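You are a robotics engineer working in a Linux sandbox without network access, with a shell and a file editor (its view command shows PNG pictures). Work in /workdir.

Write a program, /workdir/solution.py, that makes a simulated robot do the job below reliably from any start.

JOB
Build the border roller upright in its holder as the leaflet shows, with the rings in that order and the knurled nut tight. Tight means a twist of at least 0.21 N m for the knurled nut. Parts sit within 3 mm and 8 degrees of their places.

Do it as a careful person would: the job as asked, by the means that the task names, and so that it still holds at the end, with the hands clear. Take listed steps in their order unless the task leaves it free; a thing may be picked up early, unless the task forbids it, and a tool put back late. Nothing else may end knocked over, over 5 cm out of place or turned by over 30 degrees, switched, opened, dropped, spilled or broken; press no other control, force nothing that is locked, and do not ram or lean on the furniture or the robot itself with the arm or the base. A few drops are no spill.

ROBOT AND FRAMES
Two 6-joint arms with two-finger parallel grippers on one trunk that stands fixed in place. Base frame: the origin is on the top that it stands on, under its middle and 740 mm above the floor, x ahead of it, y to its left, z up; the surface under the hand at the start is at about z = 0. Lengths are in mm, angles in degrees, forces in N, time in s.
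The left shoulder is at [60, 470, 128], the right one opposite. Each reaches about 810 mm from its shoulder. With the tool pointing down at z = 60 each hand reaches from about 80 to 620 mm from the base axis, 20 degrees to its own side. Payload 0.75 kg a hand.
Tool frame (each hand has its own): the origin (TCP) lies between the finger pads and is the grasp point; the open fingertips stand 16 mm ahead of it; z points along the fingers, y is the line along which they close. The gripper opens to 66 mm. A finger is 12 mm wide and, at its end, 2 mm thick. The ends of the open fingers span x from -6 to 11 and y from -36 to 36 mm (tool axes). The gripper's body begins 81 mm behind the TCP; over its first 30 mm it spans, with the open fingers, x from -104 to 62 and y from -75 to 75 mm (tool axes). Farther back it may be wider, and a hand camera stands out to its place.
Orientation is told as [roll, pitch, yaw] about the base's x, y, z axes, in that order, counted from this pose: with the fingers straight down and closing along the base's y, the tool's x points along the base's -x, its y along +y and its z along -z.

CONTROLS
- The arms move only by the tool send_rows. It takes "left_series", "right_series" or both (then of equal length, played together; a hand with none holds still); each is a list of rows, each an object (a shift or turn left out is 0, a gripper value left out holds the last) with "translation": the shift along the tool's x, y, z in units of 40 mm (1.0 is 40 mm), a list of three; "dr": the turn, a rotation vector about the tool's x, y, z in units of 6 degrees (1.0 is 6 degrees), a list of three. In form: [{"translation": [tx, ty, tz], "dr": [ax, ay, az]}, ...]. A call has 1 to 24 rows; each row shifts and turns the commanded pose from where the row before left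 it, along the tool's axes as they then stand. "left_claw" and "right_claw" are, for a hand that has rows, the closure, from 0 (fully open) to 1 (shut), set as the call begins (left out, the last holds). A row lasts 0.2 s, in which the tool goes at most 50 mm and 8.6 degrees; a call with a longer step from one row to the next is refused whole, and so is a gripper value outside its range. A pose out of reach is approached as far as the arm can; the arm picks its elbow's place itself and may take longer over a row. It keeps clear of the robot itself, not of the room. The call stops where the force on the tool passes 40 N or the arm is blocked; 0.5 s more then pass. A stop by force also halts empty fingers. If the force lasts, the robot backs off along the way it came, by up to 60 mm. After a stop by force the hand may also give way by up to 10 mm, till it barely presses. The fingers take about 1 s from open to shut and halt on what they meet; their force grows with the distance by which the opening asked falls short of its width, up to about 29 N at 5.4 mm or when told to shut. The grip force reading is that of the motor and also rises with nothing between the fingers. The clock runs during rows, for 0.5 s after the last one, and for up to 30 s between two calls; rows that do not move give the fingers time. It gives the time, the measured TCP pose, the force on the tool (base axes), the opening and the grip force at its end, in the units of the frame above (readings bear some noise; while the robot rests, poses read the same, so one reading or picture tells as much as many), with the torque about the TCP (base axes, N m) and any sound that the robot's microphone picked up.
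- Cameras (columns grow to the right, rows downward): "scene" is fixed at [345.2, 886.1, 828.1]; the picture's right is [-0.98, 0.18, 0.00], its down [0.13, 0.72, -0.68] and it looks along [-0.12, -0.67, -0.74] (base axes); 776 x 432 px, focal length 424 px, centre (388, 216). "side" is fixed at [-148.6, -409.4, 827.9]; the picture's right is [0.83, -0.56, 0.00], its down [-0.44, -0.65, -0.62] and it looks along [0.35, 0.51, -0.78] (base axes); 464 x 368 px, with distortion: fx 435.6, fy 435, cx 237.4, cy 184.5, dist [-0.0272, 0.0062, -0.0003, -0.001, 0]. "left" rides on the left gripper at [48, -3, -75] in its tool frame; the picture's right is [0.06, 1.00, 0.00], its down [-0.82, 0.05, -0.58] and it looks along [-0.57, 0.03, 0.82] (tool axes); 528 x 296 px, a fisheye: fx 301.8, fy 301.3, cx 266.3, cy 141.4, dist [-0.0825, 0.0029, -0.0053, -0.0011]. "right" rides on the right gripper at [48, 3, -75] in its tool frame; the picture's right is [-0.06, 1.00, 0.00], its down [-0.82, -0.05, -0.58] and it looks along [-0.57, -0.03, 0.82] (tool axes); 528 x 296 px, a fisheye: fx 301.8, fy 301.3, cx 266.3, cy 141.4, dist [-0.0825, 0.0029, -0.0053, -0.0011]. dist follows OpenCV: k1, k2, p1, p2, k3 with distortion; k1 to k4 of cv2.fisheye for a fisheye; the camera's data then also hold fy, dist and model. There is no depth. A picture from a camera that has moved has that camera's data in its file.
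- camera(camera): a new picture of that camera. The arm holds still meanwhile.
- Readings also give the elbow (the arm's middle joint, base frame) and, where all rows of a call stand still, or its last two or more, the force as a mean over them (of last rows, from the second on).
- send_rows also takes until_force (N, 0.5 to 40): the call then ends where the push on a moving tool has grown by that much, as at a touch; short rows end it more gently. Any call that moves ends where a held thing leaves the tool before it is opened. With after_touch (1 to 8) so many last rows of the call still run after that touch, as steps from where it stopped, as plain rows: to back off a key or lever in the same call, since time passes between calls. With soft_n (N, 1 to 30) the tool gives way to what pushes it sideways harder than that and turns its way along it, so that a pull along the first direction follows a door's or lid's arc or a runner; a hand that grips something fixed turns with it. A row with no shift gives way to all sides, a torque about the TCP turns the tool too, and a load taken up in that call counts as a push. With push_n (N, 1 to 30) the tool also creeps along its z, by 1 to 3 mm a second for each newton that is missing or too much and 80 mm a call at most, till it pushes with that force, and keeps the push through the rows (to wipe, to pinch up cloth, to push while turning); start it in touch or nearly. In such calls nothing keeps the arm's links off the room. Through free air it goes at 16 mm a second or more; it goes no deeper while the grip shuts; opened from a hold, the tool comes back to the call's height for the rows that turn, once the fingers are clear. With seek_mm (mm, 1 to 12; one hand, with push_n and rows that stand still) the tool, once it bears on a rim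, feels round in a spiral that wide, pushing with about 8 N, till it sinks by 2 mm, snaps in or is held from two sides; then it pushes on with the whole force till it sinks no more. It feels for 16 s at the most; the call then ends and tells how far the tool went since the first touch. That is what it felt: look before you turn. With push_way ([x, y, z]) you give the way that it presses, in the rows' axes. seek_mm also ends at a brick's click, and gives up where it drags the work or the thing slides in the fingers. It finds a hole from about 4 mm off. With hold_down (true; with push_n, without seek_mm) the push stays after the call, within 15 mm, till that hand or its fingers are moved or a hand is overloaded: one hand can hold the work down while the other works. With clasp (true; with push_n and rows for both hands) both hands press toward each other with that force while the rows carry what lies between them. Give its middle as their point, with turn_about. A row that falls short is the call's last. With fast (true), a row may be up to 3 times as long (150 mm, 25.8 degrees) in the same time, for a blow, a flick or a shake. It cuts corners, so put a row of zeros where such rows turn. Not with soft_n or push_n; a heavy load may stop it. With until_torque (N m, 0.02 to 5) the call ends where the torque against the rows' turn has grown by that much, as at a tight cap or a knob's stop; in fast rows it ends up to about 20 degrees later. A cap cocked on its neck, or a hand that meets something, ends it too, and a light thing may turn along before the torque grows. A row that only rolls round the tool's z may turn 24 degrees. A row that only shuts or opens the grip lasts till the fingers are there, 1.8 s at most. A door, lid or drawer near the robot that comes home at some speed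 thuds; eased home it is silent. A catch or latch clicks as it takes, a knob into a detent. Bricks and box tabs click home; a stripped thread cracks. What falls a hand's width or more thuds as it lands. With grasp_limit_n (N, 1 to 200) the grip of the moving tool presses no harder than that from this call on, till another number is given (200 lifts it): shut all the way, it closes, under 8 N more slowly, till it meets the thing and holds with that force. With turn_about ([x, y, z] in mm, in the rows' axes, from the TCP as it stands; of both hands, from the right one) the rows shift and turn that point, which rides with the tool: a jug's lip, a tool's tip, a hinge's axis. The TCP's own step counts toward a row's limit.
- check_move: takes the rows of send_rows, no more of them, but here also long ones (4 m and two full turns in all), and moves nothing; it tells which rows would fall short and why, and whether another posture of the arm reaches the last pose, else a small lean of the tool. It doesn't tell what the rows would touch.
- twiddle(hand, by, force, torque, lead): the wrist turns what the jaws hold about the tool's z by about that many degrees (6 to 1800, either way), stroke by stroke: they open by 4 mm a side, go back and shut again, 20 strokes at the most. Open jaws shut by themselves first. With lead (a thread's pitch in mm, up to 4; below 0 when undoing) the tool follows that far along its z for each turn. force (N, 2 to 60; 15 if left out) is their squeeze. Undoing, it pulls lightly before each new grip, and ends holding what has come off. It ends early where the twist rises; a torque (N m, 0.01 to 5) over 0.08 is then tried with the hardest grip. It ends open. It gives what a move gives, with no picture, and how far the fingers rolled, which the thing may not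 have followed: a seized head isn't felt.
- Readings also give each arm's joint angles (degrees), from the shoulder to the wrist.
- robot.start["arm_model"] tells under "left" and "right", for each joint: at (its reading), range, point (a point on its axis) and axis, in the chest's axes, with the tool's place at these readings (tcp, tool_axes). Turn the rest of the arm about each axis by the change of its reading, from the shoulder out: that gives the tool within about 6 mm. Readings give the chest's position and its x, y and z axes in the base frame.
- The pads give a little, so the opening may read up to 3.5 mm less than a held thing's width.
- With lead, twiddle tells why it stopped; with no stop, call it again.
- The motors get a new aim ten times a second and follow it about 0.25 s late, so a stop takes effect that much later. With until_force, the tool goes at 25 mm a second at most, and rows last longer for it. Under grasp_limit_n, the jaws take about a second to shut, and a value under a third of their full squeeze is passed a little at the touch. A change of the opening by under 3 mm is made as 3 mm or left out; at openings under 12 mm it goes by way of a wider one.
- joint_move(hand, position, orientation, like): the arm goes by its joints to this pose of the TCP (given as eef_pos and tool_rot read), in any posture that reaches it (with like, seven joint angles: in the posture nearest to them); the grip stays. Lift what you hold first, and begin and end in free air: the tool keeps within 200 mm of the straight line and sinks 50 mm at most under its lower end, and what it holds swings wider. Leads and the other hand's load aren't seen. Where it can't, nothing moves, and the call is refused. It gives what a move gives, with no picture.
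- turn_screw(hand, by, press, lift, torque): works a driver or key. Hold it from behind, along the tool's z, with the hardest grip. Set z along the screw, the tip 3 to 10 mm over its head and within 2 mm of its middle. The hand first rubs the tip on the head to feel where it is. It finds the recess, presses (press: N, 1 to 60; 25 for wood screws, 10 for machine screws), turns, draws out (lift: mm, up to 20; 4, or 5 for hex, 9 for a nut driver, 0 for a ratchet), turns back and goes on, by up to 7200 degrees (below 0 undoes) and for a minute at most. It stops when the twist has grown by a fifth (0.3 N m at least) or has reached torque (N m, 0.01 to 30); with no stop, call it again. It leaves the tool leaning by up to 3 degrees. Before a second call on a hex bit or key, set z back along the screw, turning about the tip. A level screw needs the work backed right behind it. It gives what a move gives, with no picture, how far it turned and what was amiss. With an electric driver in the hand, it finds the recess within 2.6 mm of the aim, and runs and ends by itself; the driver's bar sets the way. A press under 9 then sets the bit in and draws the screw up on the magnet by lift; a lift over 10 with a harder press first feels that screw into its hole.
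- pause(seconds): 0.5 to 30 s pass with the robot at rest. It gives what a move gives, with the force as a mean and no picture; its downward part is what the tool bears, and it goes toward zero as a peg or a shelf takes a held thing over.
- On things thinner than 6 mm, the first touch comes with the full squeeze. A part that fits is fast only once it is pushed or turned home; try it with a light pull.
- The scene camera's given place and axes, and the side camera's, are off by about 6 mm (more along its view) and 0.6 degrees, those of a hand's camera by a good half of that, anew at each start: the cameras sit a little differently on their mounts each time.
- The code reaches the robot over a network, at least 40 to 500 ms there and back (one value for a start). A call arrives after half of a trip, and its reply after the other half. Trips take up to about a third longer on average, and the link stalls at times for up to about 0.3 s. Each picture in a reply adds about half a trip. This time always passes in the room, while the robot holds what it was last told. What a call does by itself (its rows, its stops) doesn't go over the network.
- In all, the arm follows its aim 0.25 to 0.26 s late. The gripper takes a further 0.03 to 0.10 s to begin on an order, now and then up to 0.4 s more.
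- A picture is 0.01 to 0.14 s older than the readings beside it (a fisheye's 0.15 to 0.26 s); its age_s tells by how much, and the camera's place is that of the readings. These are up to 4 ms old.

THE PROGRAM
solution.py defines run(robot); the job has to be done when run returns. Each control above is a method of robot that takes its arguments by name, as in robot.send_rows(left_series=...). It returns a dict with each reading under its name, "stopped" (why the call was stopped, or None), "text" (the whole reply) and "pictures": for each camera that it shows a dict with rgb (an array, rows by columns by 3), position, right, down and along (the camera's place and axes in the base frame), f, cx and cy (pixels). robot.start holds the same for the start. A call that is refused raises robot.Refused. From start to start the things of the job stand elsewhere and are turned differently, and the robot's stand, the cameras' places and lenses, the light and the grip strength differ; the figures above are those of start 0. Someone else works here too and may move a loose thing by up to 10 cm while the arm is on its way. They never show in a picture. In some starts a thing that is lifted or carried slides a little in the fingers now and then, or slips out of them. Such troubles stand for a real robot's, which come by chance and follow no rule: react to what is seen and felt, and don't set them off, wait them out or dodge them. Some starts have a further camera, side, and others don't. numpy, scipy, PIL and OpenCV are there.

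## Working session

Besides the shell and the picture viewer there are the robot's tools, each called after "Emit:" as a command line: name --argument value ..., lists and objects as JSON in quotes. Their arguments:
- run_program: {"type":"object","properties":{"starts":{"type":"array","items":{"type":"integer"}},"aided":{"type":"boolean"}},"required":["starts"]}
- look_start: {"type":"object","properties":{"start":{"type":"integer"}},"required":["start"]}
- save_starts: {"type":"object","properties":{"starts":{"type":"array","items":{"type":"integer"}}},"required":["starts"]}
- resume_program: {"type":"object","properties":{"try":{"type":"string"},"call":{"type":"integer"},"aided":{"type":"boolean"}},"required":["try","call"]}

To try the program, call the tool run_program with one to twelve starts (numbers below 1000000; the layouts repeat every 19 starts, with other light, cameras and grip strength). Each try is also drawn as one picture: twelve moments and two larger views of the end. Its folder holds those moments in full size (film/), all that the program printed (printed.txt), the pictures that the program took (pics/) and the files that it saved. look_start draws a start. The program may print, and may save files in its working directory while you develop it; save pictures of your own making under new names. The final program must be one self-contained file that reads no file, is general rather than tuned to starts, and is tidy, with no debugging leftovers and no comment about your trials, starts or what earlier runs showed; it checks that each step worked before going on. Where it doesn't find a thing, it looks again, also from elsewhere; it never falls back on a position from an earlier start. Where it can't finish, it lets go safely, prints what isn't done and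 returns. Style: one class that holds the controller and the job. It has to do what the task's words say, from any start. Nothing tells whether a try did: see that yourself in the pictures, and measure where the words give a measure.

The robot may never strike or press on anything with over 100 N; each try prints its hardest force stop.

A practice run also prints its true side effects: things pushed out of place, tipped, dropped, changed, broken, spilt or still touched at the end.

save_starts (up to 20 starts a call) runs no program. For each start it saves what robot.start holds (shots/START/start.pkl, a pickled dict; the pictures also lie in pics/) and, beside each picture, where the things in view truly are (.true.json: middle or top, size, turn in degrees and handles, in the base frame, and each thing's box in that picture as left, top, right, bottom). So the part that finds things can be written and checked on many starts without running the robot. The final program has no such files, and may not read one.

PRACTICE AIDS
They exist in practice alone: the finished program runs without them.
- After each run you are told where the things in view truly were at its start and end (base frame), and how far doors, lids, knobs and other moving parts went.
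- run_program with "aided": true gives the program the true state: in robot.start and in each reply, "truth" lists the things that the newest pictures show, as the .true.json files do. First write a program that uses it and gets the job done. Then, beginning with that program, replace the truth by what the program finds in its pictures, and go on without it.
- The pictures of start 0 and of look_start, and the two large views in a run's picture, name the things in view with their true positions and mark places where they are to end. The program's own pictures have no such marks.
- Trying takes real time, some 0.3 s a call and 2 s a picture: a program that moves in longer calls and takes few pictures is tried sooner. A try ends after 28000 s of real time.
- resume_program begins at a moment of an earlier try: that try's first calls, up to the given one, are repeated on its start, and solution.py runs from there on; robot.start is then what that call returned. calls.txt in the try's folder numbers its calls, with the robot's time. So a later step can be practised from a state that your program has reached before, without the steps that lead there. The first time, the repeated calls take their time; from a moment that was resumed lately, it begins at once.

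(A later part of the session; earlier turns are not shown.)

View /tmp/sc0.png

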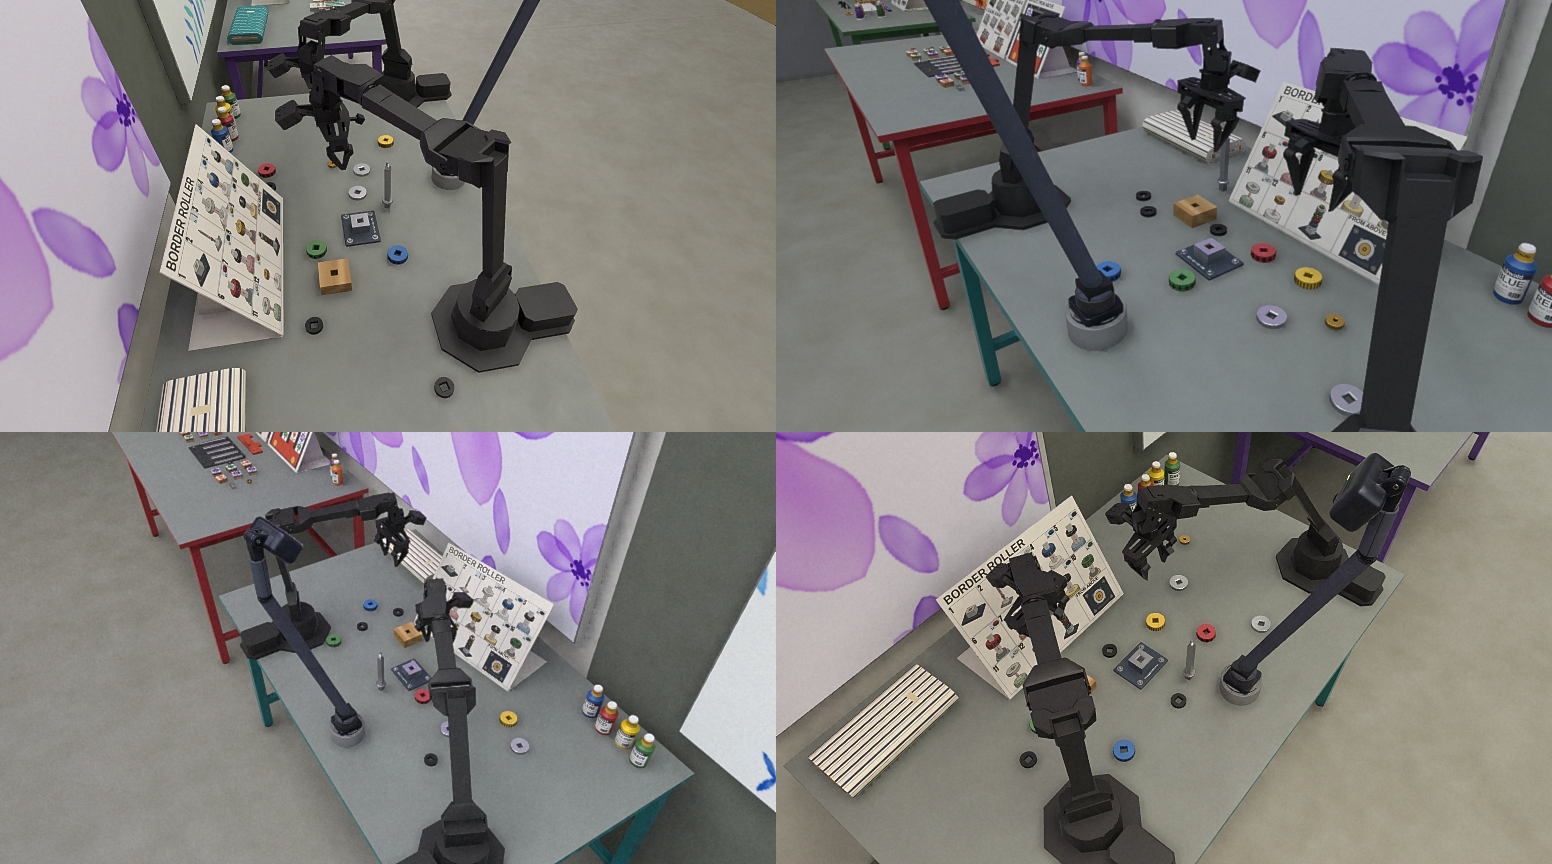

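View /tmp/sc1.png

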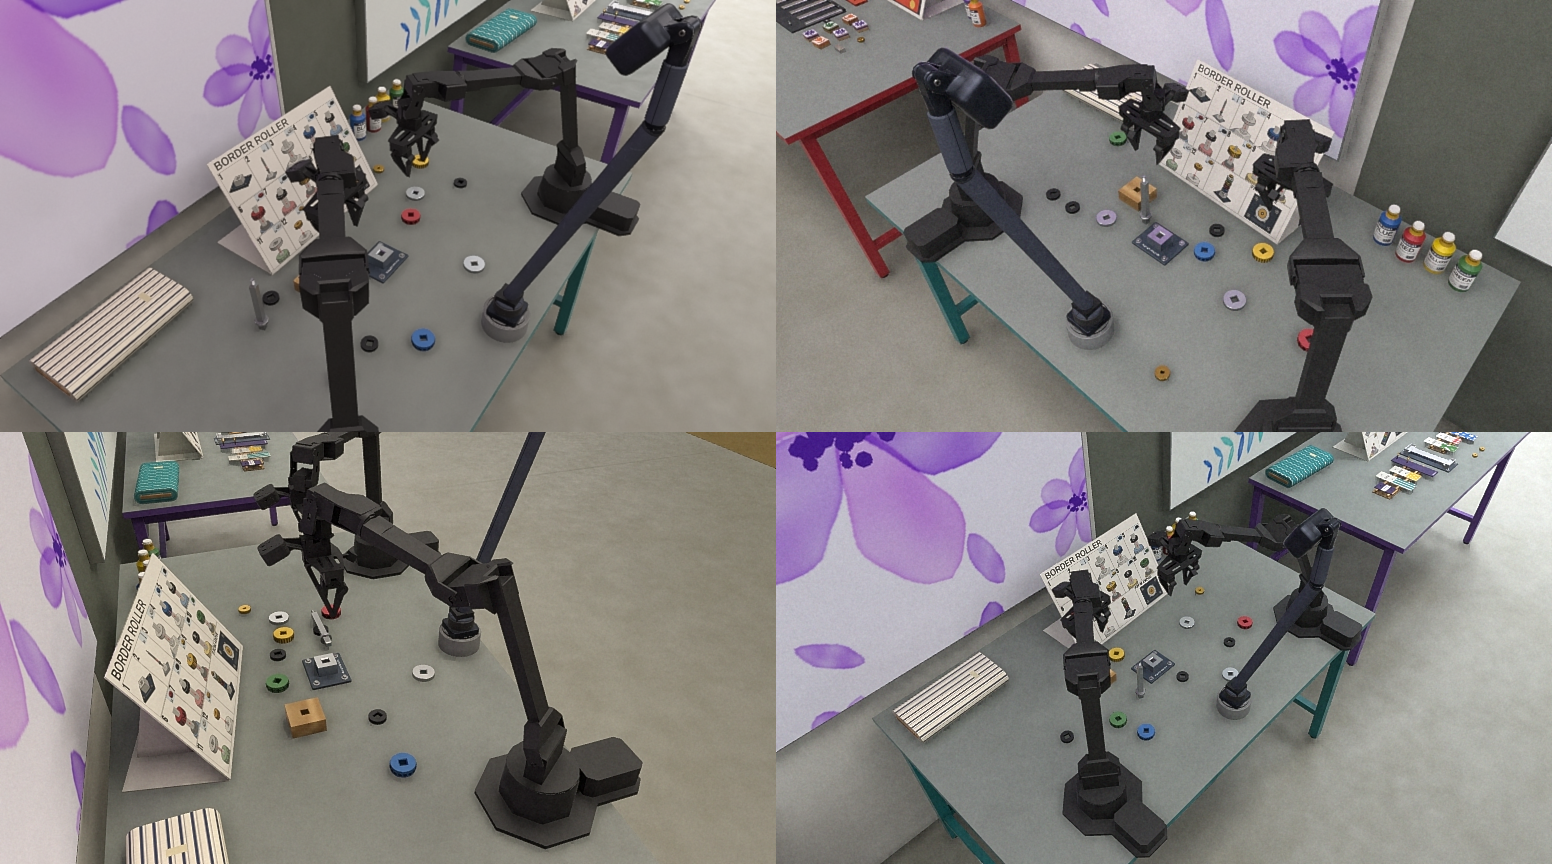

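View /tmp/sc2.png

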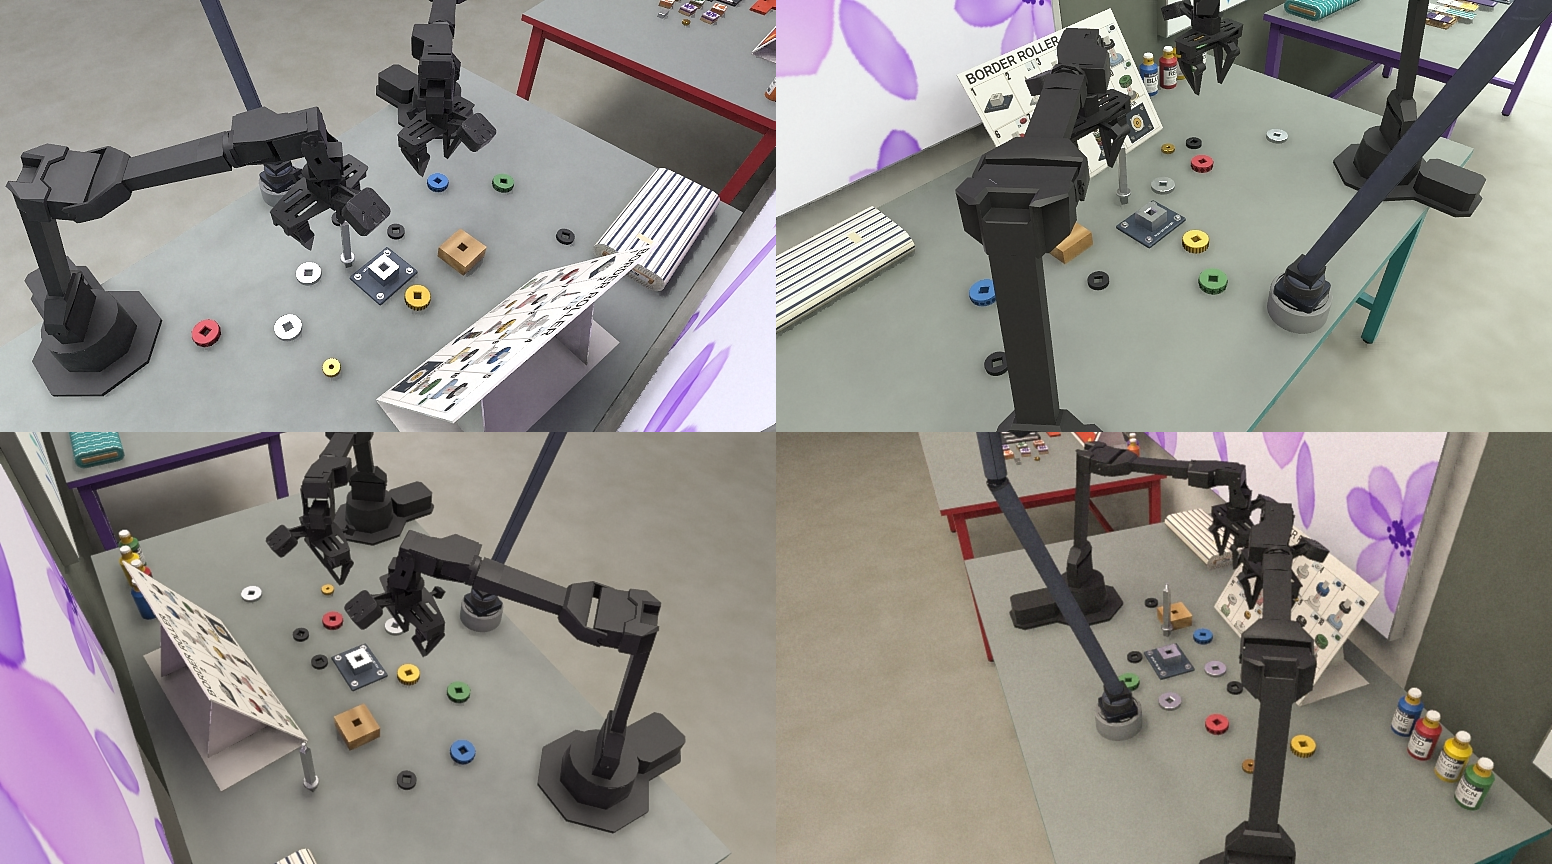

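View /tmp/sc3.png

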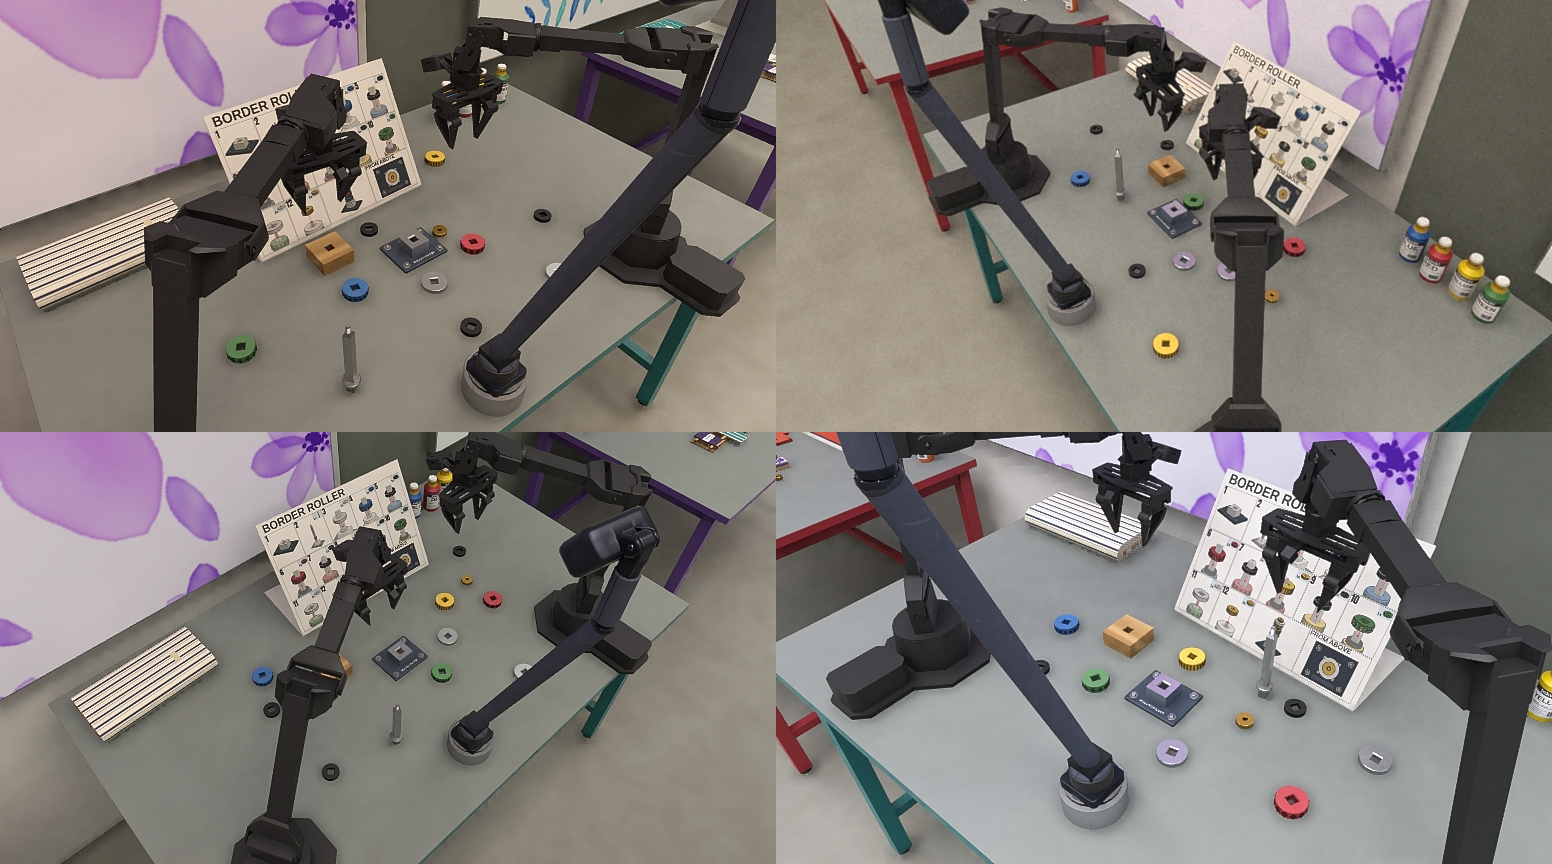

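View /tmp/sc4.png

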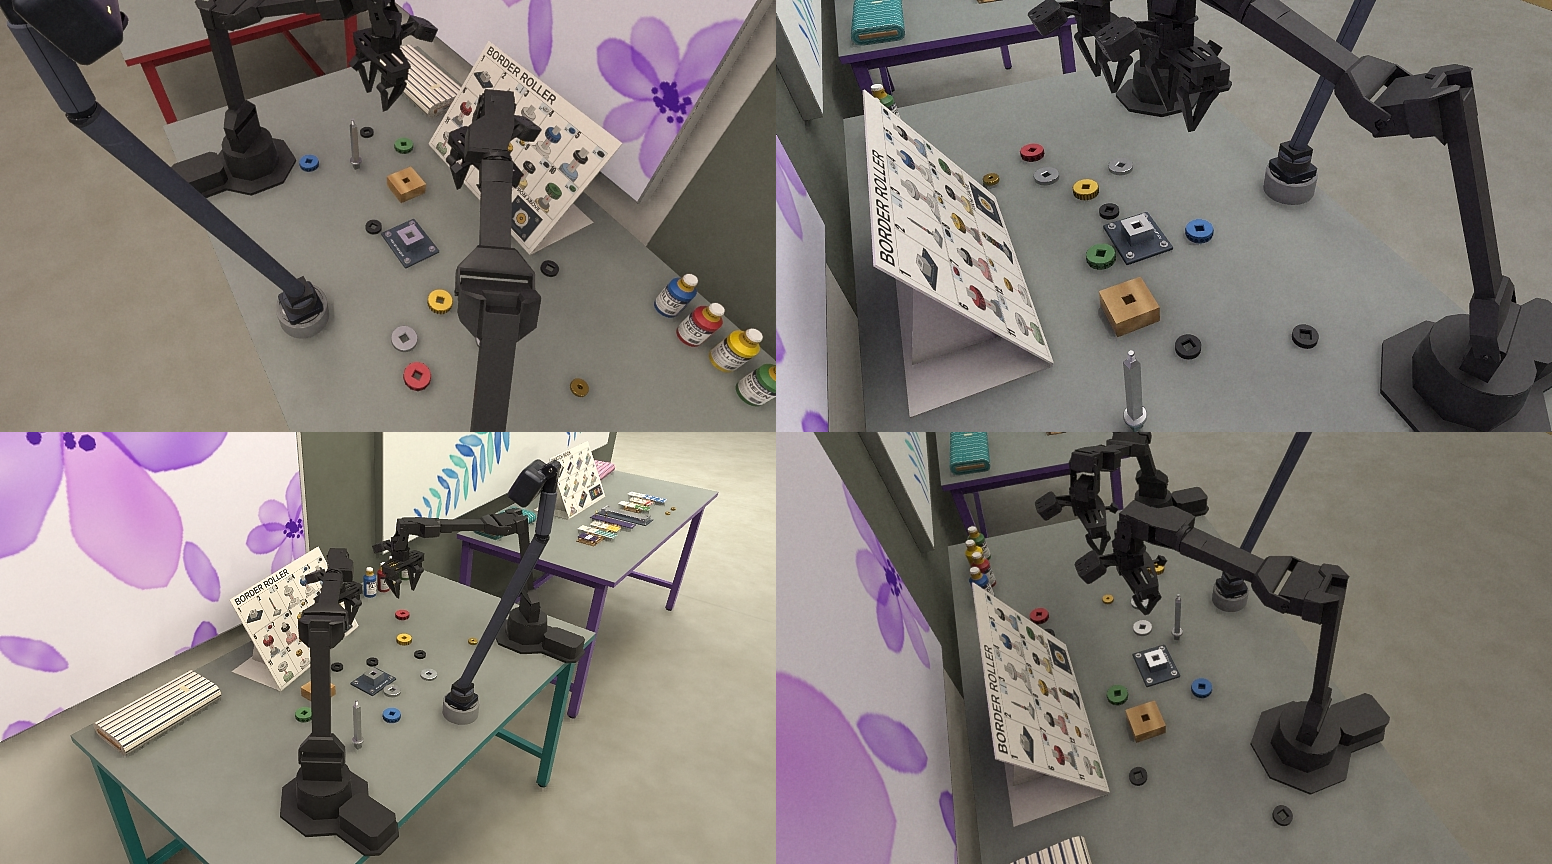

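```bash
mkdir -p /workdir/dev && cd /workdir/dev && cat > base0.py <<'E'
import numpy as np, cv2, pickle, json
from scipy.spatial.transform import Rotation as Rot
from PIL import Image
R0=np.diag([-1.,1,-1])
def rpy(r,p,y): return Rot.from_euler('xyz',[r,p,y],degrees=True).as_matrix()@R0
def torpy(R): return Rot.from_matrix(R@R0).as_euler('xyz',degrees=True)
class B:
    def __init__(s,robot):
        s.r=robot; s.last=robot.start; s.n=0; s.log=[]
        s.cmd={h:s.pose(h) for h in('left','right')}
    def pose(s,h): return np.array(s.last[h+'_eef_pos'],float), rpy(*s.last[h+'_tool_rot'])
    def call(s,name,**k):
        o=getattr(s.r,name)(**k)
        if 'left_eef_pos' in o: s.last=o
        s.log.append((name,k,o))
        return o
    def rows(s,p0,Ra,p1,Rb,step=40,ang=7):
        rv=Rot.from_matrix(Ra.T@Rb).as_rotvec(degrees=True)
        n=int(max(1,np.ceil(np.linalg.norm(p1-p0)/step),np.ceil(np.linalg.norm(rv)/ang)))
        out=[];R=Ra
        for i in range(n):
            out.append({'translation':list(R.T@(p1-p0)/n/40),'dr':list(rv/n/6)})
            R=R@Rot.from_rotvec(rv/n,degrees=True).as_matrix()
        return out
    def go(s,h,p,R,frm='cmd',step=40,ang=7,**k):
        p=np.array(p,float)
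        p0,Ra=s.cmd[h] if frm=='cmd' else s.pose(h)
        rows=s.rows(p0,Ra,p,R,step,ang)
        for i in range(0,len(rows),24):
            o=s.call('send_rows',**{h+'_series':rows[i:i+24]},**k)
        s.cmd[h]=(p,R)
        print(h,'want',np.round(p,1),np.round(torpy(R),1),'got',o[h+'_eef_pos'],o[h+'_tool_rot'],'F',o[h+'_ft_force'],'t',o['clock'],o['stopped'],list(o.get('pictures',{})))
        return o
    def cam(s,c): return s.call('camera',camera=c)
    def save(s):
        pickle.dump(s.log,open('log.pkl','wb'))
E
cat > e1.py <<'E'
def run(robot):
    b=B(robot)
    print(robot.start.keys())
    o=b.go('right',[300,-300,260],rpy(0,0,0))
    print(o['text']); print(o.keys())
    o=b.call('send_rows',right_series=[{}]); print(o['right_eef_pos'],o['right_tool_rot'])
    o=b.call('send_rows',right_series=[{}]); print(o['right_eef_pos'],o['right_tool_rot'])
    b.go('left',[330,213,260],rpy(0,-30,0))
    o=b.cam('left'); print(o['text']); print(o.keys())
    for z,x in((240,470),(165,432),(90,395)):
        for y in (360,260,160,60):
            b.go('left',[x-5,y,z+40],rpy(0,-30,0))
            b.cam('left')
    b.go('left',[330,213,260],rpy(0,0,0))
    b.save()
E
cat base0.py e1.py > ../solution.py
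```

```text
(no output)
```

Emit:
run_program --starts '[0]' --aided true

```text
start 0: the program ran to its end; ended at 26 s after 30 calls; force stops 0; side effects: none; picture: runs/002_start0/film.png
truly, at the start (base frame, mm): spindle middle [196.0, 83.0, 79.0], turned 65.0 degrees; end disc middle [270.0, 19.0, 5.0], turned 150.0 degrees; dot ring middle [203.0, 258.0, 8.0], turned -29.0 degrees; spacer middle [514.0, -47.0, 5.0], turned 154.0 degrees; diamond ring middle [521.0, -121.0, 8.0], turned -112.0 degrees; spacer middle [416.0, 412.0, 5.0], turned -1.0 degrees; bar ring middle [151.0, -198.0, 8.0], turned 150.0 degrees; spacer middle [178.0, 589.0, 5.0], turned -79.0 degrees; cross ring middle [397.0, 205.0, 8.0], turned -103.0 degrees; end disc middle [245.0, -78.0, 5.0], turned -172.0 degrees; knurled nut middle [326.0, -118.0, 6.0], turned 175.0 degrees; spindle block middle [360.0, 300.0, 16.0], turned -90.0 degrees; leaflet middle [575.0, 213.0, 133.0], turned -91.0 degrees; sealed dye bottle middle [650.0, -250.0, 55.0], turned -93.0 degrees; sealed dye bottle middle [638.0, -315.0, 55.0], turned -92.0 degrees; sealed dye bottle middle [650.0, -380.0, 55.0], turned -84.0 degrees
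truly, at the end (base frame, mm): spindle middle [196.0, 83.0, 79.0], turned 65.0 degrees; end disc middle [270.0, 19.0, 5.0], turned 150.0 degrees; dot ring middle [203.0, 258.0, 8.0], turned -29.0 degrees; spacer middle [514.0, -47.0, 5.0], turned 154.0 degrees; diamond ring middle [521.0, -121.0, 8.0], turned -112.0 degrees; spacer middle [416.0, 412.0, 5.0], turned -1.0 degrees; bar ring middle [151.0, -198.0, 8.0], turned 150.0 degrees; spacer middle [178.0, 589.0, 5.0], turned -79.0 degrees; cross ring middle [397.0, 205.0, 8.0], turned -103.0 degrees; end disc middle [245.0, -78.0, 5.0], turned -172.0 degrees; knurled nut middle [326.0, -118.0, 6.0], turned 175.0 degrees; spindle block middle [360.0, 300.0, 16.0], turned -90.0 degrees; leaflet middle [575.0, 213.0, 133.0], turned -91.0 degrees; sealed dye bottle middle [638.0, -315.0, 55.0], turned -92.0 degrees; sealed dye bottle middle [650.0, -250.0, 55.0], turned -93.0 degrees; sealed dye bottle middle [650.0, -380.0, 55.0], turned -84.0 degrees
.6]
right_elbow: [59.0, -471.0, 433.8]
right joints allow a turn about the tool's z of: [140.0, -210.0]
chest position: [-0.0, -0.0, 127.9]
chest axes: [[1.0, 0.0, 0.0], [0.0, 1.0, 0.0], [0.0, 0.0, 1.0]]
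dict_keys(['stopped', 'text', 'clock', 'left_eef_pos', 'left_tool_rot', 'left_ft_force', 'left_torque', 'left_opening', 'left_gripper_force', 'left_joint angles', 'left_elbow', 'right_eef_pos', 'right_tool_rot', 'right_ft_force', 'right_torque', 'right_opening', 'right_gripper_force', 'right_joint angles', 'right_elbow', "right joints allow a turn about the tool's z of", 'chest position', 'chest axes', 'truth', 'pictures'])
[302.7, -296.1, 258.1] [0.3, 0.0, -0.1]
[302.6, -296.2, 258.1] [0.3, 0.0, -0.1]
left want [330. 213. 260.] [  0. -30.   0.] got [330.3, 211.5, 259.7] [0.0, -29.6, 0.1] F [7.0, -7.6, 5.6] t 5.1 None []
taken
dict_keys(['stopped', 'text', 'taken', 'truth', 'pictures'])
left want [465. 360. 280.] [  0. -30.   0.] got [460.9, 362.8, 277.3] [-0.4, -29.4, 0.3] F [-8.3, 2.9, -4.0] t 7.0 None []
left want [465. 260. 280.] [  0. -30.   0.] got [462.5, 262.1, 278.0] [-0.5, -29.6, 0.1] F [-8.8, 5.9, -6.9] t 8.3 None []
left want [465. 160. 280.] [  0. -30.   0.] got [464.3, 160.2, 279.3] [-0.2, -29.6, -0.2] F [-8.8, 8.8, -7.4] t 9.6 None []
left want [465.  60. 280.] [  0. -30.   0.] got [463.8, 60.4, 277.3] [0.3, -29.5, -0.1] F [-5.8, 7.6, -3.3] t 11.1 None []
left want [427. 360. 205.] [  0. -30.   0.] got [427.5, 359.2, 204.1] [-0.3, -29.4, 0.3] F [9.2, -4.4, 2.8] t 13.7 None []
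left want [427. 260. 205.] [  0. -30.   0.] got [423.7, 262.2, 204.4] [-0.5, -29.7, 0.2] F [-6.9, 5.6, -3.6] t 15.0 None []
left want [427. 160. 205.] [  0. -30.   0.] got [423.6, 162.1, 205.4] [-0.3, -29.7, -0.1] F [-6.3, 8.0, -4.5] t 16.3 None []
left want [427.  60. 205.] [  0. -30.   0.] got [425.2, 62.0, 204.8] [0.0, -29.8, -0.3] F [-8.0, 13.4, -4.7] t 17.6 None []
left want [390. 360. 130.] [  0. -30.   0.] got [390.7, 359.5, 129.9] [-0.3, -29.7, 0.3] F [8.5, -4.3, 0.0] t 19.9 None []
left want [390. 260. 130.] [  0. -30.   0.] got [387.2, 262.9, 130.2] [-0.5, -29.8, 0.2] F [-5.6, 7.0, -2.2] t 21.2 None []
left want [390. 160. 130.] [  0. -30.   0.] got [387.0, 163.1, 130.2] [-0.2, -29.8, 0.0] F [-4.6, 7.6, -1.6] t 22.5 None []
left want [390.  60. 130.] [  0. -30.   0.] got [386.9, 64.4, 131.3] [0.1, -30.1, -0.3] F [-6.0, 10.8, -2.0] t 23.8 None []
left want [330. 213. 260.] [0. 0. 0.] got [330.3, 212.0, 253.2] [0.8, 0.4, -0.1] F [-0.2, 0.3, -5.7] t 25.7 None []
```

```bash
cd /workdir; ls -R runs/002_start0 | head -70; head -40 runs/002_start0/printed.txt; cat runs/002_start0/calls.txt | head -8; ls; ls pics | head
```

```text
runs/002_start0:
calls.txt
film
film.png
log.pkl
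pics
printed.txt
solution.py

runs/002_start0/film:
00_0s.png
01_0s.png
02_5s.png
03_5s.png
04_11s.png
05_11s.png
06_16s.png
07_16s.png
08_22s.png
09_22s.png
10_26s.png
11_26s.png

runs/002_start0/pics:
000_left.json
000_left.png
000_right.json
000_right.png
000_scene.json
000_scene.png
000_side.json
000_side.png
006_left.json
006_left.png
008_left.json
008_left.png
010_left.json
010_left.png
012_left.json
012_left.png
015_left.json
015_left.png
017_left.json
017_left.png
019_left.json
019_left.png
022_left.json
022_left.png
024_left.json
024_left.png
026_left.json
026_left.png
028_left.json
028_left.png
031_left.json
031_left.png
033_left.json
033_left.png
dict_keys(['stopped', 'text', 'clock', 'left_eef_pos', 'left_tool_rot', 'left_ft_force', 'left_torque', 'left_opening', 'left_gripper_force', 'left_joint angles', 'left_elbow', 'right_eef_pos', 'right_tool_rot', 'right_ft_force', 'right_torque', 'right_opening', 'right_gripper_force', 'right_joint angles', 'right_elbow', 'chest position', 'chest axes', 'truth', 'pictures', 'arm_model'])
right want [ 300. -300.  260.] [0. 0. 0.] got [303.0, -295.7, 258.2] [0.3, -0.1, -0.2] F [7.9, 6.0, 3.3] t 1.8 None []
clock: 1.8
left_eef_pos: [320.6, 148.7, 245.5]
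left_tool_rot: [0.9, 0.5, -0.2]
left_ft_force: [0.0, -0.5, 0.0]
left_torque: [-0.03, 0.03, -0.03]
left_opening: 66.0
left_gripper_force: 0.1
left_joint angles: [51.0, 11.7, 0.0, 71.4, -0.1, 97.8, 50.8]
left_elbow: [135.0, 377.0, 410.0]
right_eef_pos: [303.0, -295.7, 258.2]
right_tool_rot: [0.3, -0.1, -0.2]
right_ft_force: [7.9, 6.0, 3.3]
right_torque: [0.13, -0.26, 0.01]
right_opening: 66.0
right_gripper_force: 0.0
right_joint angles: [35.5, -11.4, 0.0, 96.8, 0.3, 94.4, 35.6]
right_elbow: [59.0, -471.0, 433.8]
right joints allow a turn about the tool's z of: [140.0, -210.0]
chest position: [-0.0, -0.0, 127.9]
chest axes: [[1.0, 0.0, 0.0], [0.0, 1.0, 0.0], [0.0, 0.0, 1.0]]
dict_keys(['stopped', 'text', 'clock', 'left_eef_pos', 'left_tool_rot', 'left_ft_force', 'left_torque', 'left_opening', 'left_gripper_force', 'left_joint angles', 'left_elbow', 'right_eef_pos', 'right_tool_rot', 'right_ft_force', 'right_torque', 'right_opening', 'right_gripper_force', 'right_joint angles', 'right_elbow', "right joints allow a turn about the tool's z of", 'chest position', 'chest axes', 'truth', 'pictures'])
[302.7, -296.1, 258.1] [0.3, 0.0, -0.1]
[302.6, -296.2, 258.1] [0.3, 0.0, -0.1]
left want [330. 213. 260.] [  0. -30.   0.] got [330.3, 211.5, 259.7] [0.0, -29.6, 0.1] F [7.0, -7.6, 5.6] t 5.1 None []
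taken
dict_keys(['stopped', 'text', 'taken', 'truth', 'pictures'])
left want [465. 360. 280.] [  0. -30.   0.] got [460.9, 362.8, 277.3] [-0.4, -29.4, 0.3] F [-8.3, 2.9, -4.0] t 7.0 None []
left want [465. 260. 280.] [  0. -30.   0.] got [462.5, 262.1, 278.0] [-0.5, -29.6, 0.1] F [-8.8, 5.9, -6.9] t 8.3 None []
left want [465. 160. 280.] [  0. -30.   0.] got [464.3, 160.2, 279.3] [-0.2, -29.6, -0.2] F [-8.8, 8.8, -7.4] t 9.6 None []
left want [465.  60. 280.] [  0. -30.   0.] got [463.8, 60.4, 277.3] [0.3, -29.5, -0.1] F [-5.8, 7.6, -3.3] t 11.1 None []
left want [427. 360. 205.] [  0. -30.   0.] got [427.5, 359.2, 204.1] [-0.3, -29.4, 0.3] F [9.2, -4.4, 2.8] t 13.7 None []
left want [427. 260. 205.] [  0. -30.   0.] got [423.7, 262.2, 204.4] [-0.5, -29.7, 0.2] F [-6.9, 5.6, -3.6] t 15.0 None []
left want [427. 160. 205.] [  0. -30.   0.] got [423.6, 162.1, 205.4] [-0.3, -29.7, -0.1] F [-6.3, 8.0, -4.5] t 16.3 None []
left want [427.  60. 205.] [  0. -30.   0.] got [425.2, 62.0, 204.8] [0.0, -29.8, -0.3] F [-8.0, 13.4, -4.7] t 17.6 None []
left want [390. 360. 130.] [  0. -30.   0.] got [390.7, 359.5, 129.9] [-0.3, -29.7, 0.3] F [8.5, -4.3, 0.0] t 19.9 None []
left want [390. 260. 130.] [  0. -30.   0.] got [387.2, 262.9, 130.2] [-0.5, -29.8, 0.2] F [-5.6, 7.0, -2.2] t 21.2 None []
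left want [390. 160. 130.] [  0. -30.   0.] got [387.0, 163.1, 130.2] [-0.2, -29.8, 0.0] F [-4.6, 7.6, -1.6] t 22.5 None []
left want [390.  60. 130.] [  0. -30.   0.] got [386.9, 64.4, 131.3] [0.1, -30.1, -0.3] F [-6.0, 10.8, -2.0] t 23.8 None []
1 1.8 s send_rows
2 2.7 s send_rows
3 3.5 s send_rows
4 5.1 s send_rows
5 5.2 s camera
6 7.0 s send_rows
7 7.1 s camera
8 8.3 s send_rows
dev
pics
runs
shots
solution.py
start0
```

View /workdir/runs/002_start0/film.png

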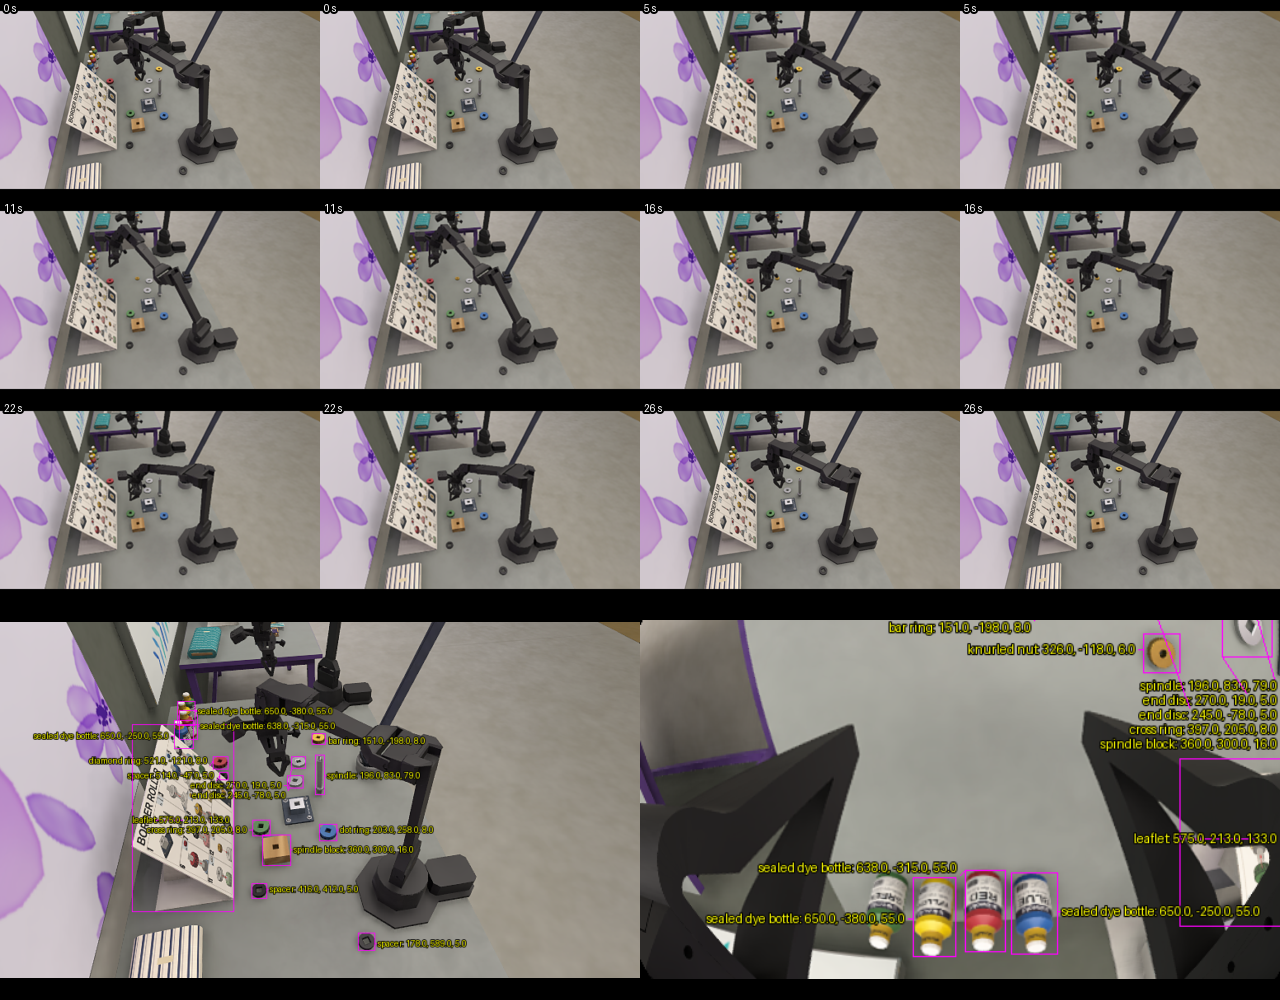

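```bash
cd /workdir; cat > dev/mont.py <<'E'
import sys
from PIL import Image, ImageDraw
def mont(files,out,cols=3,scale=1.0,rot=False,label=True,crop=None):
    ims=[Image.open(f).convert('RGB') for f in files]
    if crop: ims=[i.crop(crop) for i in ims]
    if rot: ims=[i.rotate(180) for i in ims]
    if scale!=1: ims=[i.resize((int(i.width*scale),int(i.height*scale)),Image.LANCZOS) for i in ims]
    w=max(i.width for i in ims);h=max(i.height for i in ims)
    rows=(len(ims)+cols-1)//cols
    W=Image.new('RGB',(w*cols,h*rows))
    d=ImageDraw.Draw(W)
    for k,i in enumerate(ims):
        W.paste(i,((k%cols)*w,(k//cols)*h))
        if label: d.text(((k%cols)*w+3,(k//cols)*h+3),files[k].split('/')[-1],fill=(255,255,0))
    W.save(out)
if __name__=='__main__':
    import argparse
    a=argparse.ArgumentParser();a.add_argument('out');a.add_argument('files',nargs='+');a.add_argument('-c',type=int,default=3);a.add_argument('-s',type=float,default=1);a.add_argument('-r',action='store_true');a.add_argument('--crop',type=int,nargs=4)
    x=a.parse_args();mont(x.files,x.out,x.c,x.s,x.r,crop=x.crop)
E
cd runs/002_start0/pics; python3 ../../../dev/mont.py /tmp/m.png 008_left.png 010_left.png 012_left.png 017_left.png 019_left.png 022_left.png 026_left.png 028_left.png 031_left.png -r
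```

```text
(no output)
```

View /tmp/m.png

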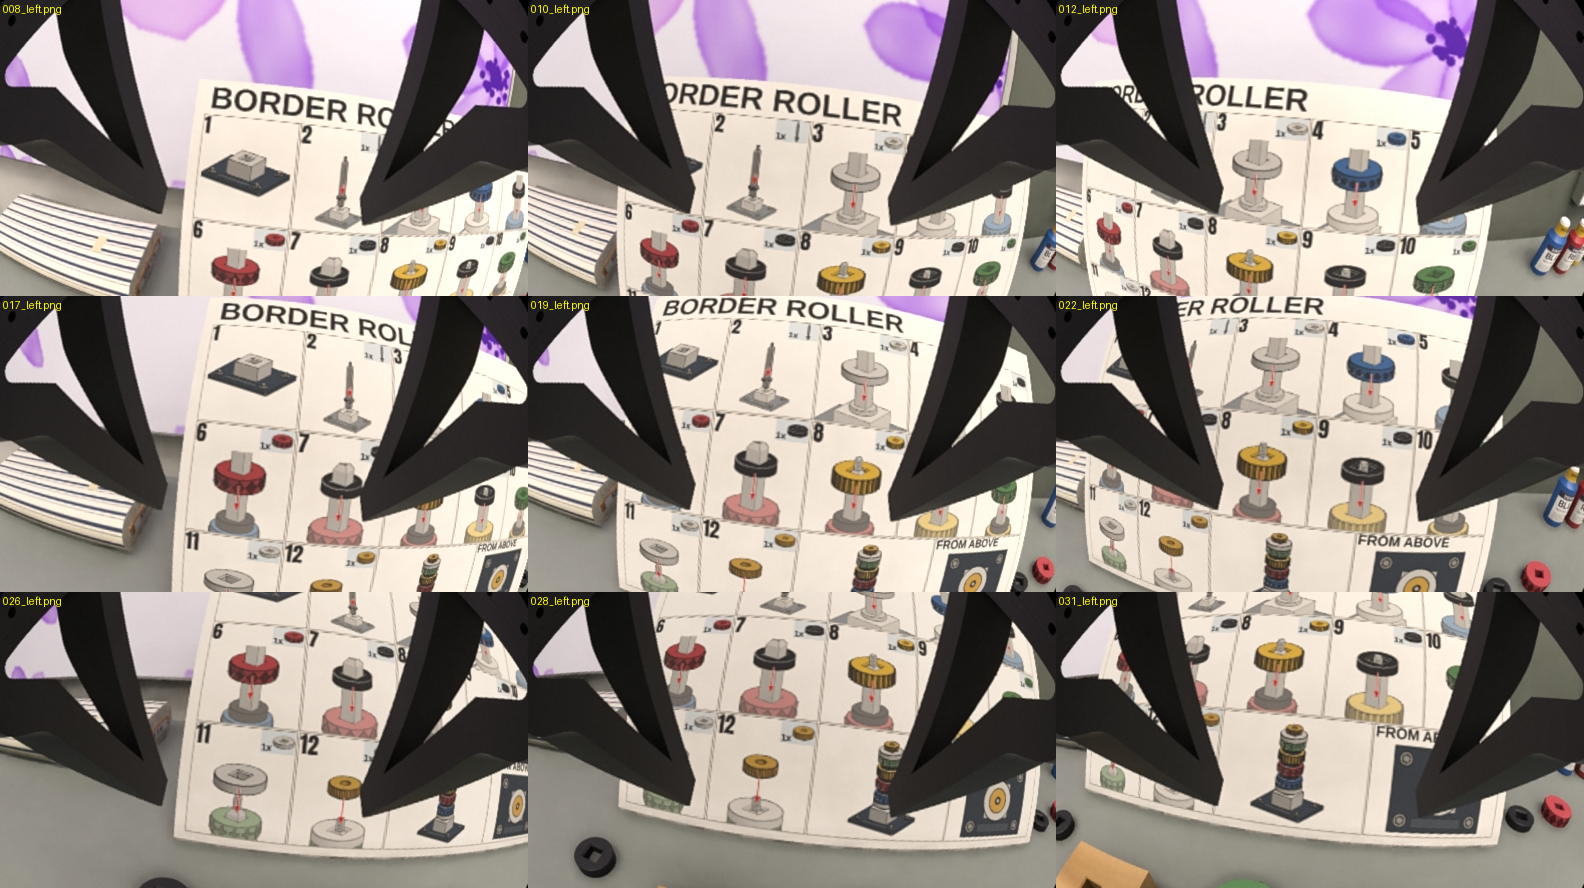

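```bash
cd /workdir/dev; cat > camu.py <<'E'
import numpy as np, cv2, json, pickle
def campose(c): return np.array(c['position'],float), np.stack([c['right'],c['down'],c['along']],1).astype(float)
def proj_c(c,X):
    X=np.asarray(X,float)
    fx=c['f'];fy=c.get('fy',fx);m=c.get('model')
    if m=='fisheye':
        r=np.hypot(X[...,0],X[...,1]);th=np.arctan2(r,X[...,2]);k=c['dist'];t2=th*th
        s=th*(1+t2*(k[0]+t2*(k[1]+t2*(k[2]+t2*k[3]))))/np.maximum(r,1e-9)
        x=X[...,0]*s;y=X[...,1]*s
    else:
        x=X[...,0]/X[...,2];y=X[...,1]/X[...,2]
        if m:
            k1,k2,p1,p2,k3=c['dist'];r2=x*x+y*y;g=1+r2*(k1+r2*(k2+r2*k3))
            x,y=x*g+2*p1*x*y+p2*(r2+2*x*x),y*g+p1*(r2+2*y*y)+2*p2*x*y
    return np.stack([c['cx']+fx*x,c['cy']+fy*y],-1)
def proj(c,P):
    p,R=campose(c);return proj_c(c,(np.asarray(P,float)-p)@R)
def ray_c(c,uv):
    uv=np.asarray(uv,float);fx=c['f'];fy=c.get('fy',fx);m=c.get('model')
    x=(uv[...,0]-c['cx'])/fx;y=(uv[...,1]-c['cy'])/fy
    if m=='fisheye':
        rd=np.hypot(x,y);th=rd.copy();k=c['dist']
        for _ in range(12):
            t2=th*th;th=rd/(1+t2*(k[0]+t2*(k[1]+t2*(k[2]+t2*k[3]))))
        s=np.sin(th)/np.maximum(rd,1e-9)
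        return np.stack([x*s,y*s,np.cos(th)],-1)
    if m:
        k1,k2,p1,p2,k3=c['dist'];x0,y0=x,y
        for _ in range(8):
            r2=x*x+y*y;g=1+r2*(k1+r2*(k2+r2*k3))
            x,y=(x0-2*p1*x*y-p2*(r2+2*x*x))/g,(y0-p1*(r2+2*y*y)-2*p2*x*y)/g
    d=np.stack([x,y,np.ones_like(x)],-1);return d/np.linalg.norm(d,axis=-1,keepdims=True)
def ray(c,uv):
    p,R=campose(c);return ray_c(c,uv)@R.T
def hit(c,uv,z):
    p,R=campose(c);d=ray(c,uv);return p+d*((z-p[2])/d[...,2])[...,None]
def start(s): return pickle.load(open(f'/workdir/shots/{s}/start.pkl','rb'))
def truth(s):
    return json.load(open(f'/workdir/shots/{s}/pics/000_scene.true.json'))['things']
E
python3 -c "
from camu import *
px={0:(360,220),1:(434,246),2:(412,237),3:(366,229),4:(386,256),5:(383,234),6:(326,228),7:(377,227),8:(381,267),9:(375,210),10:(358,226),11:(395,220),12:(414,240),13:(400,210),14:(399,219),15:(389,253),16:(409,235),17:(360,222),18:(375,243)}
for s,uv in px.items():
    c=start(s)['pictures']['scene']
    print(s,hit(c,uv,30).round(), [t['centre'] for t in truth(s) if t['name']=='spindle block'])
"
cat > e2.py <<'E'
def look(b,h,target,dist,yaw,elev):
    # camera looks at target from dist; elev = angle of view below the horizontal
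    R=rpy(0,-(90-elev-35),0); R=Rot.from_euler('z',yaw,degrees=True).as_matrix()@R
    al=R@np.array([-0.57,0.03 if h=='left' else -0.03,0.82]); cp=np.array(target,float)-al*dist
    p=cp-R@np.array([48,-3 if h=='left' else 3,-75.])
    b.go(h,p,R); return b.cam(h)
def run(robot):
    b=B(robot)
    b.go('right',[300,-300,260],rpy(0,0,0))
    b.go('left',[330,213,260],rpy(0,0,0))
    H=[300,140,30]
    look(b,'left',H,200,0,80)
    look(b,'left',H,140,0,80)
    look(b,'left',H,125,0,55)
    b.go('left',[330,213,200],rpy(0,0,0))
    look(b,'left',[397,205,16],120,0,60)
    look(b,'left',[397,205,16],120,0,80)
    b.go('left',[330,300,200],rpy(0,0,0))
    look(b,'left',[416,412,10],115,0,60)
    b.go('left',[330,300,260],rpy(0,0,0))
    look(b,'left',[196,83,150],130,-90,55)
    b.go('left',[200,250,200],rpy(0,0,-90))
    look(b,'left',[196,83,130],130,-90,10)
    look(b,'left',[196,83,80],200,-90,10)
    look(b,'left',[196,83,25],150,-90,20)
    b.go('left',[200,300,260],rpy(0,0,0))
    look(b,'right',[326,-118,12],115,0,60)
    look(b,'right',[326,-118,12],115,0,80)
    look(b,'right',[245,-78,10],115,0,60)
    b.go('right',[300,-300,260],rpy(0,0,0))
    b.save()
E
cat base0.py e2.py > ../solution.py
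```

```text
0 [285. 164.  30.] [[360.0, 300.0, 16.0]]
1 [267.  57.  30.] [[360.0, 200.0, 16.0]]
2 [299.  82.  30.] [[360.0, 250.0, 16.0]]
3 [235. 108.  30.] [[310.0, 250.0, 16.0]]
4 [307. -12.  30.] [[410.0, 150.0, 16.0]]
5 [291.  61.  30.] [[360.0, 200.0, 16.0]]
6 [334. -19.  30.] [[410.0, 150.0, 16.0]]
7 [292.  53.  30.] [[360.0, 200.0, 16.0]]
8 [310.  -0.  30.] [[410.0, 150.0, 16.0]]
9 [348. -21.  30.] [[410.0, 150.0, 16.0]]
10 [328.  -3.  30.] [[410.0, 150.0, 16.0]]
11 [201. 182.  30.] [[260.0, 300.0, 16.0]]
12 [ 332. -117.   30.] [[410.0, 50.0, 16.0]]
13 [334. 107.  30.] [[410.0, 250.0, 16.0]]
14 [284. -40.  30.] [[360.0, 100.0, 16.0]]
15 [223.  52.  30.] [[310.0, 200.0, 16.0]]
16 [278.  47.  30.] [[360.0, 200.0, 16.0]]
17 [327. -21.  30.] [[410.0, 150.0, 16.0]]
18 [270.  59.  30.] [[360.0, 200.0, 16.0]]
```

```bash
cd /workdir/dev; sed -i 's/H=\[300,140,30\]/H=[285,160,30]/' e2.py; cat base0.py e2.py > ../solution.py
```

```text
(no output)
```

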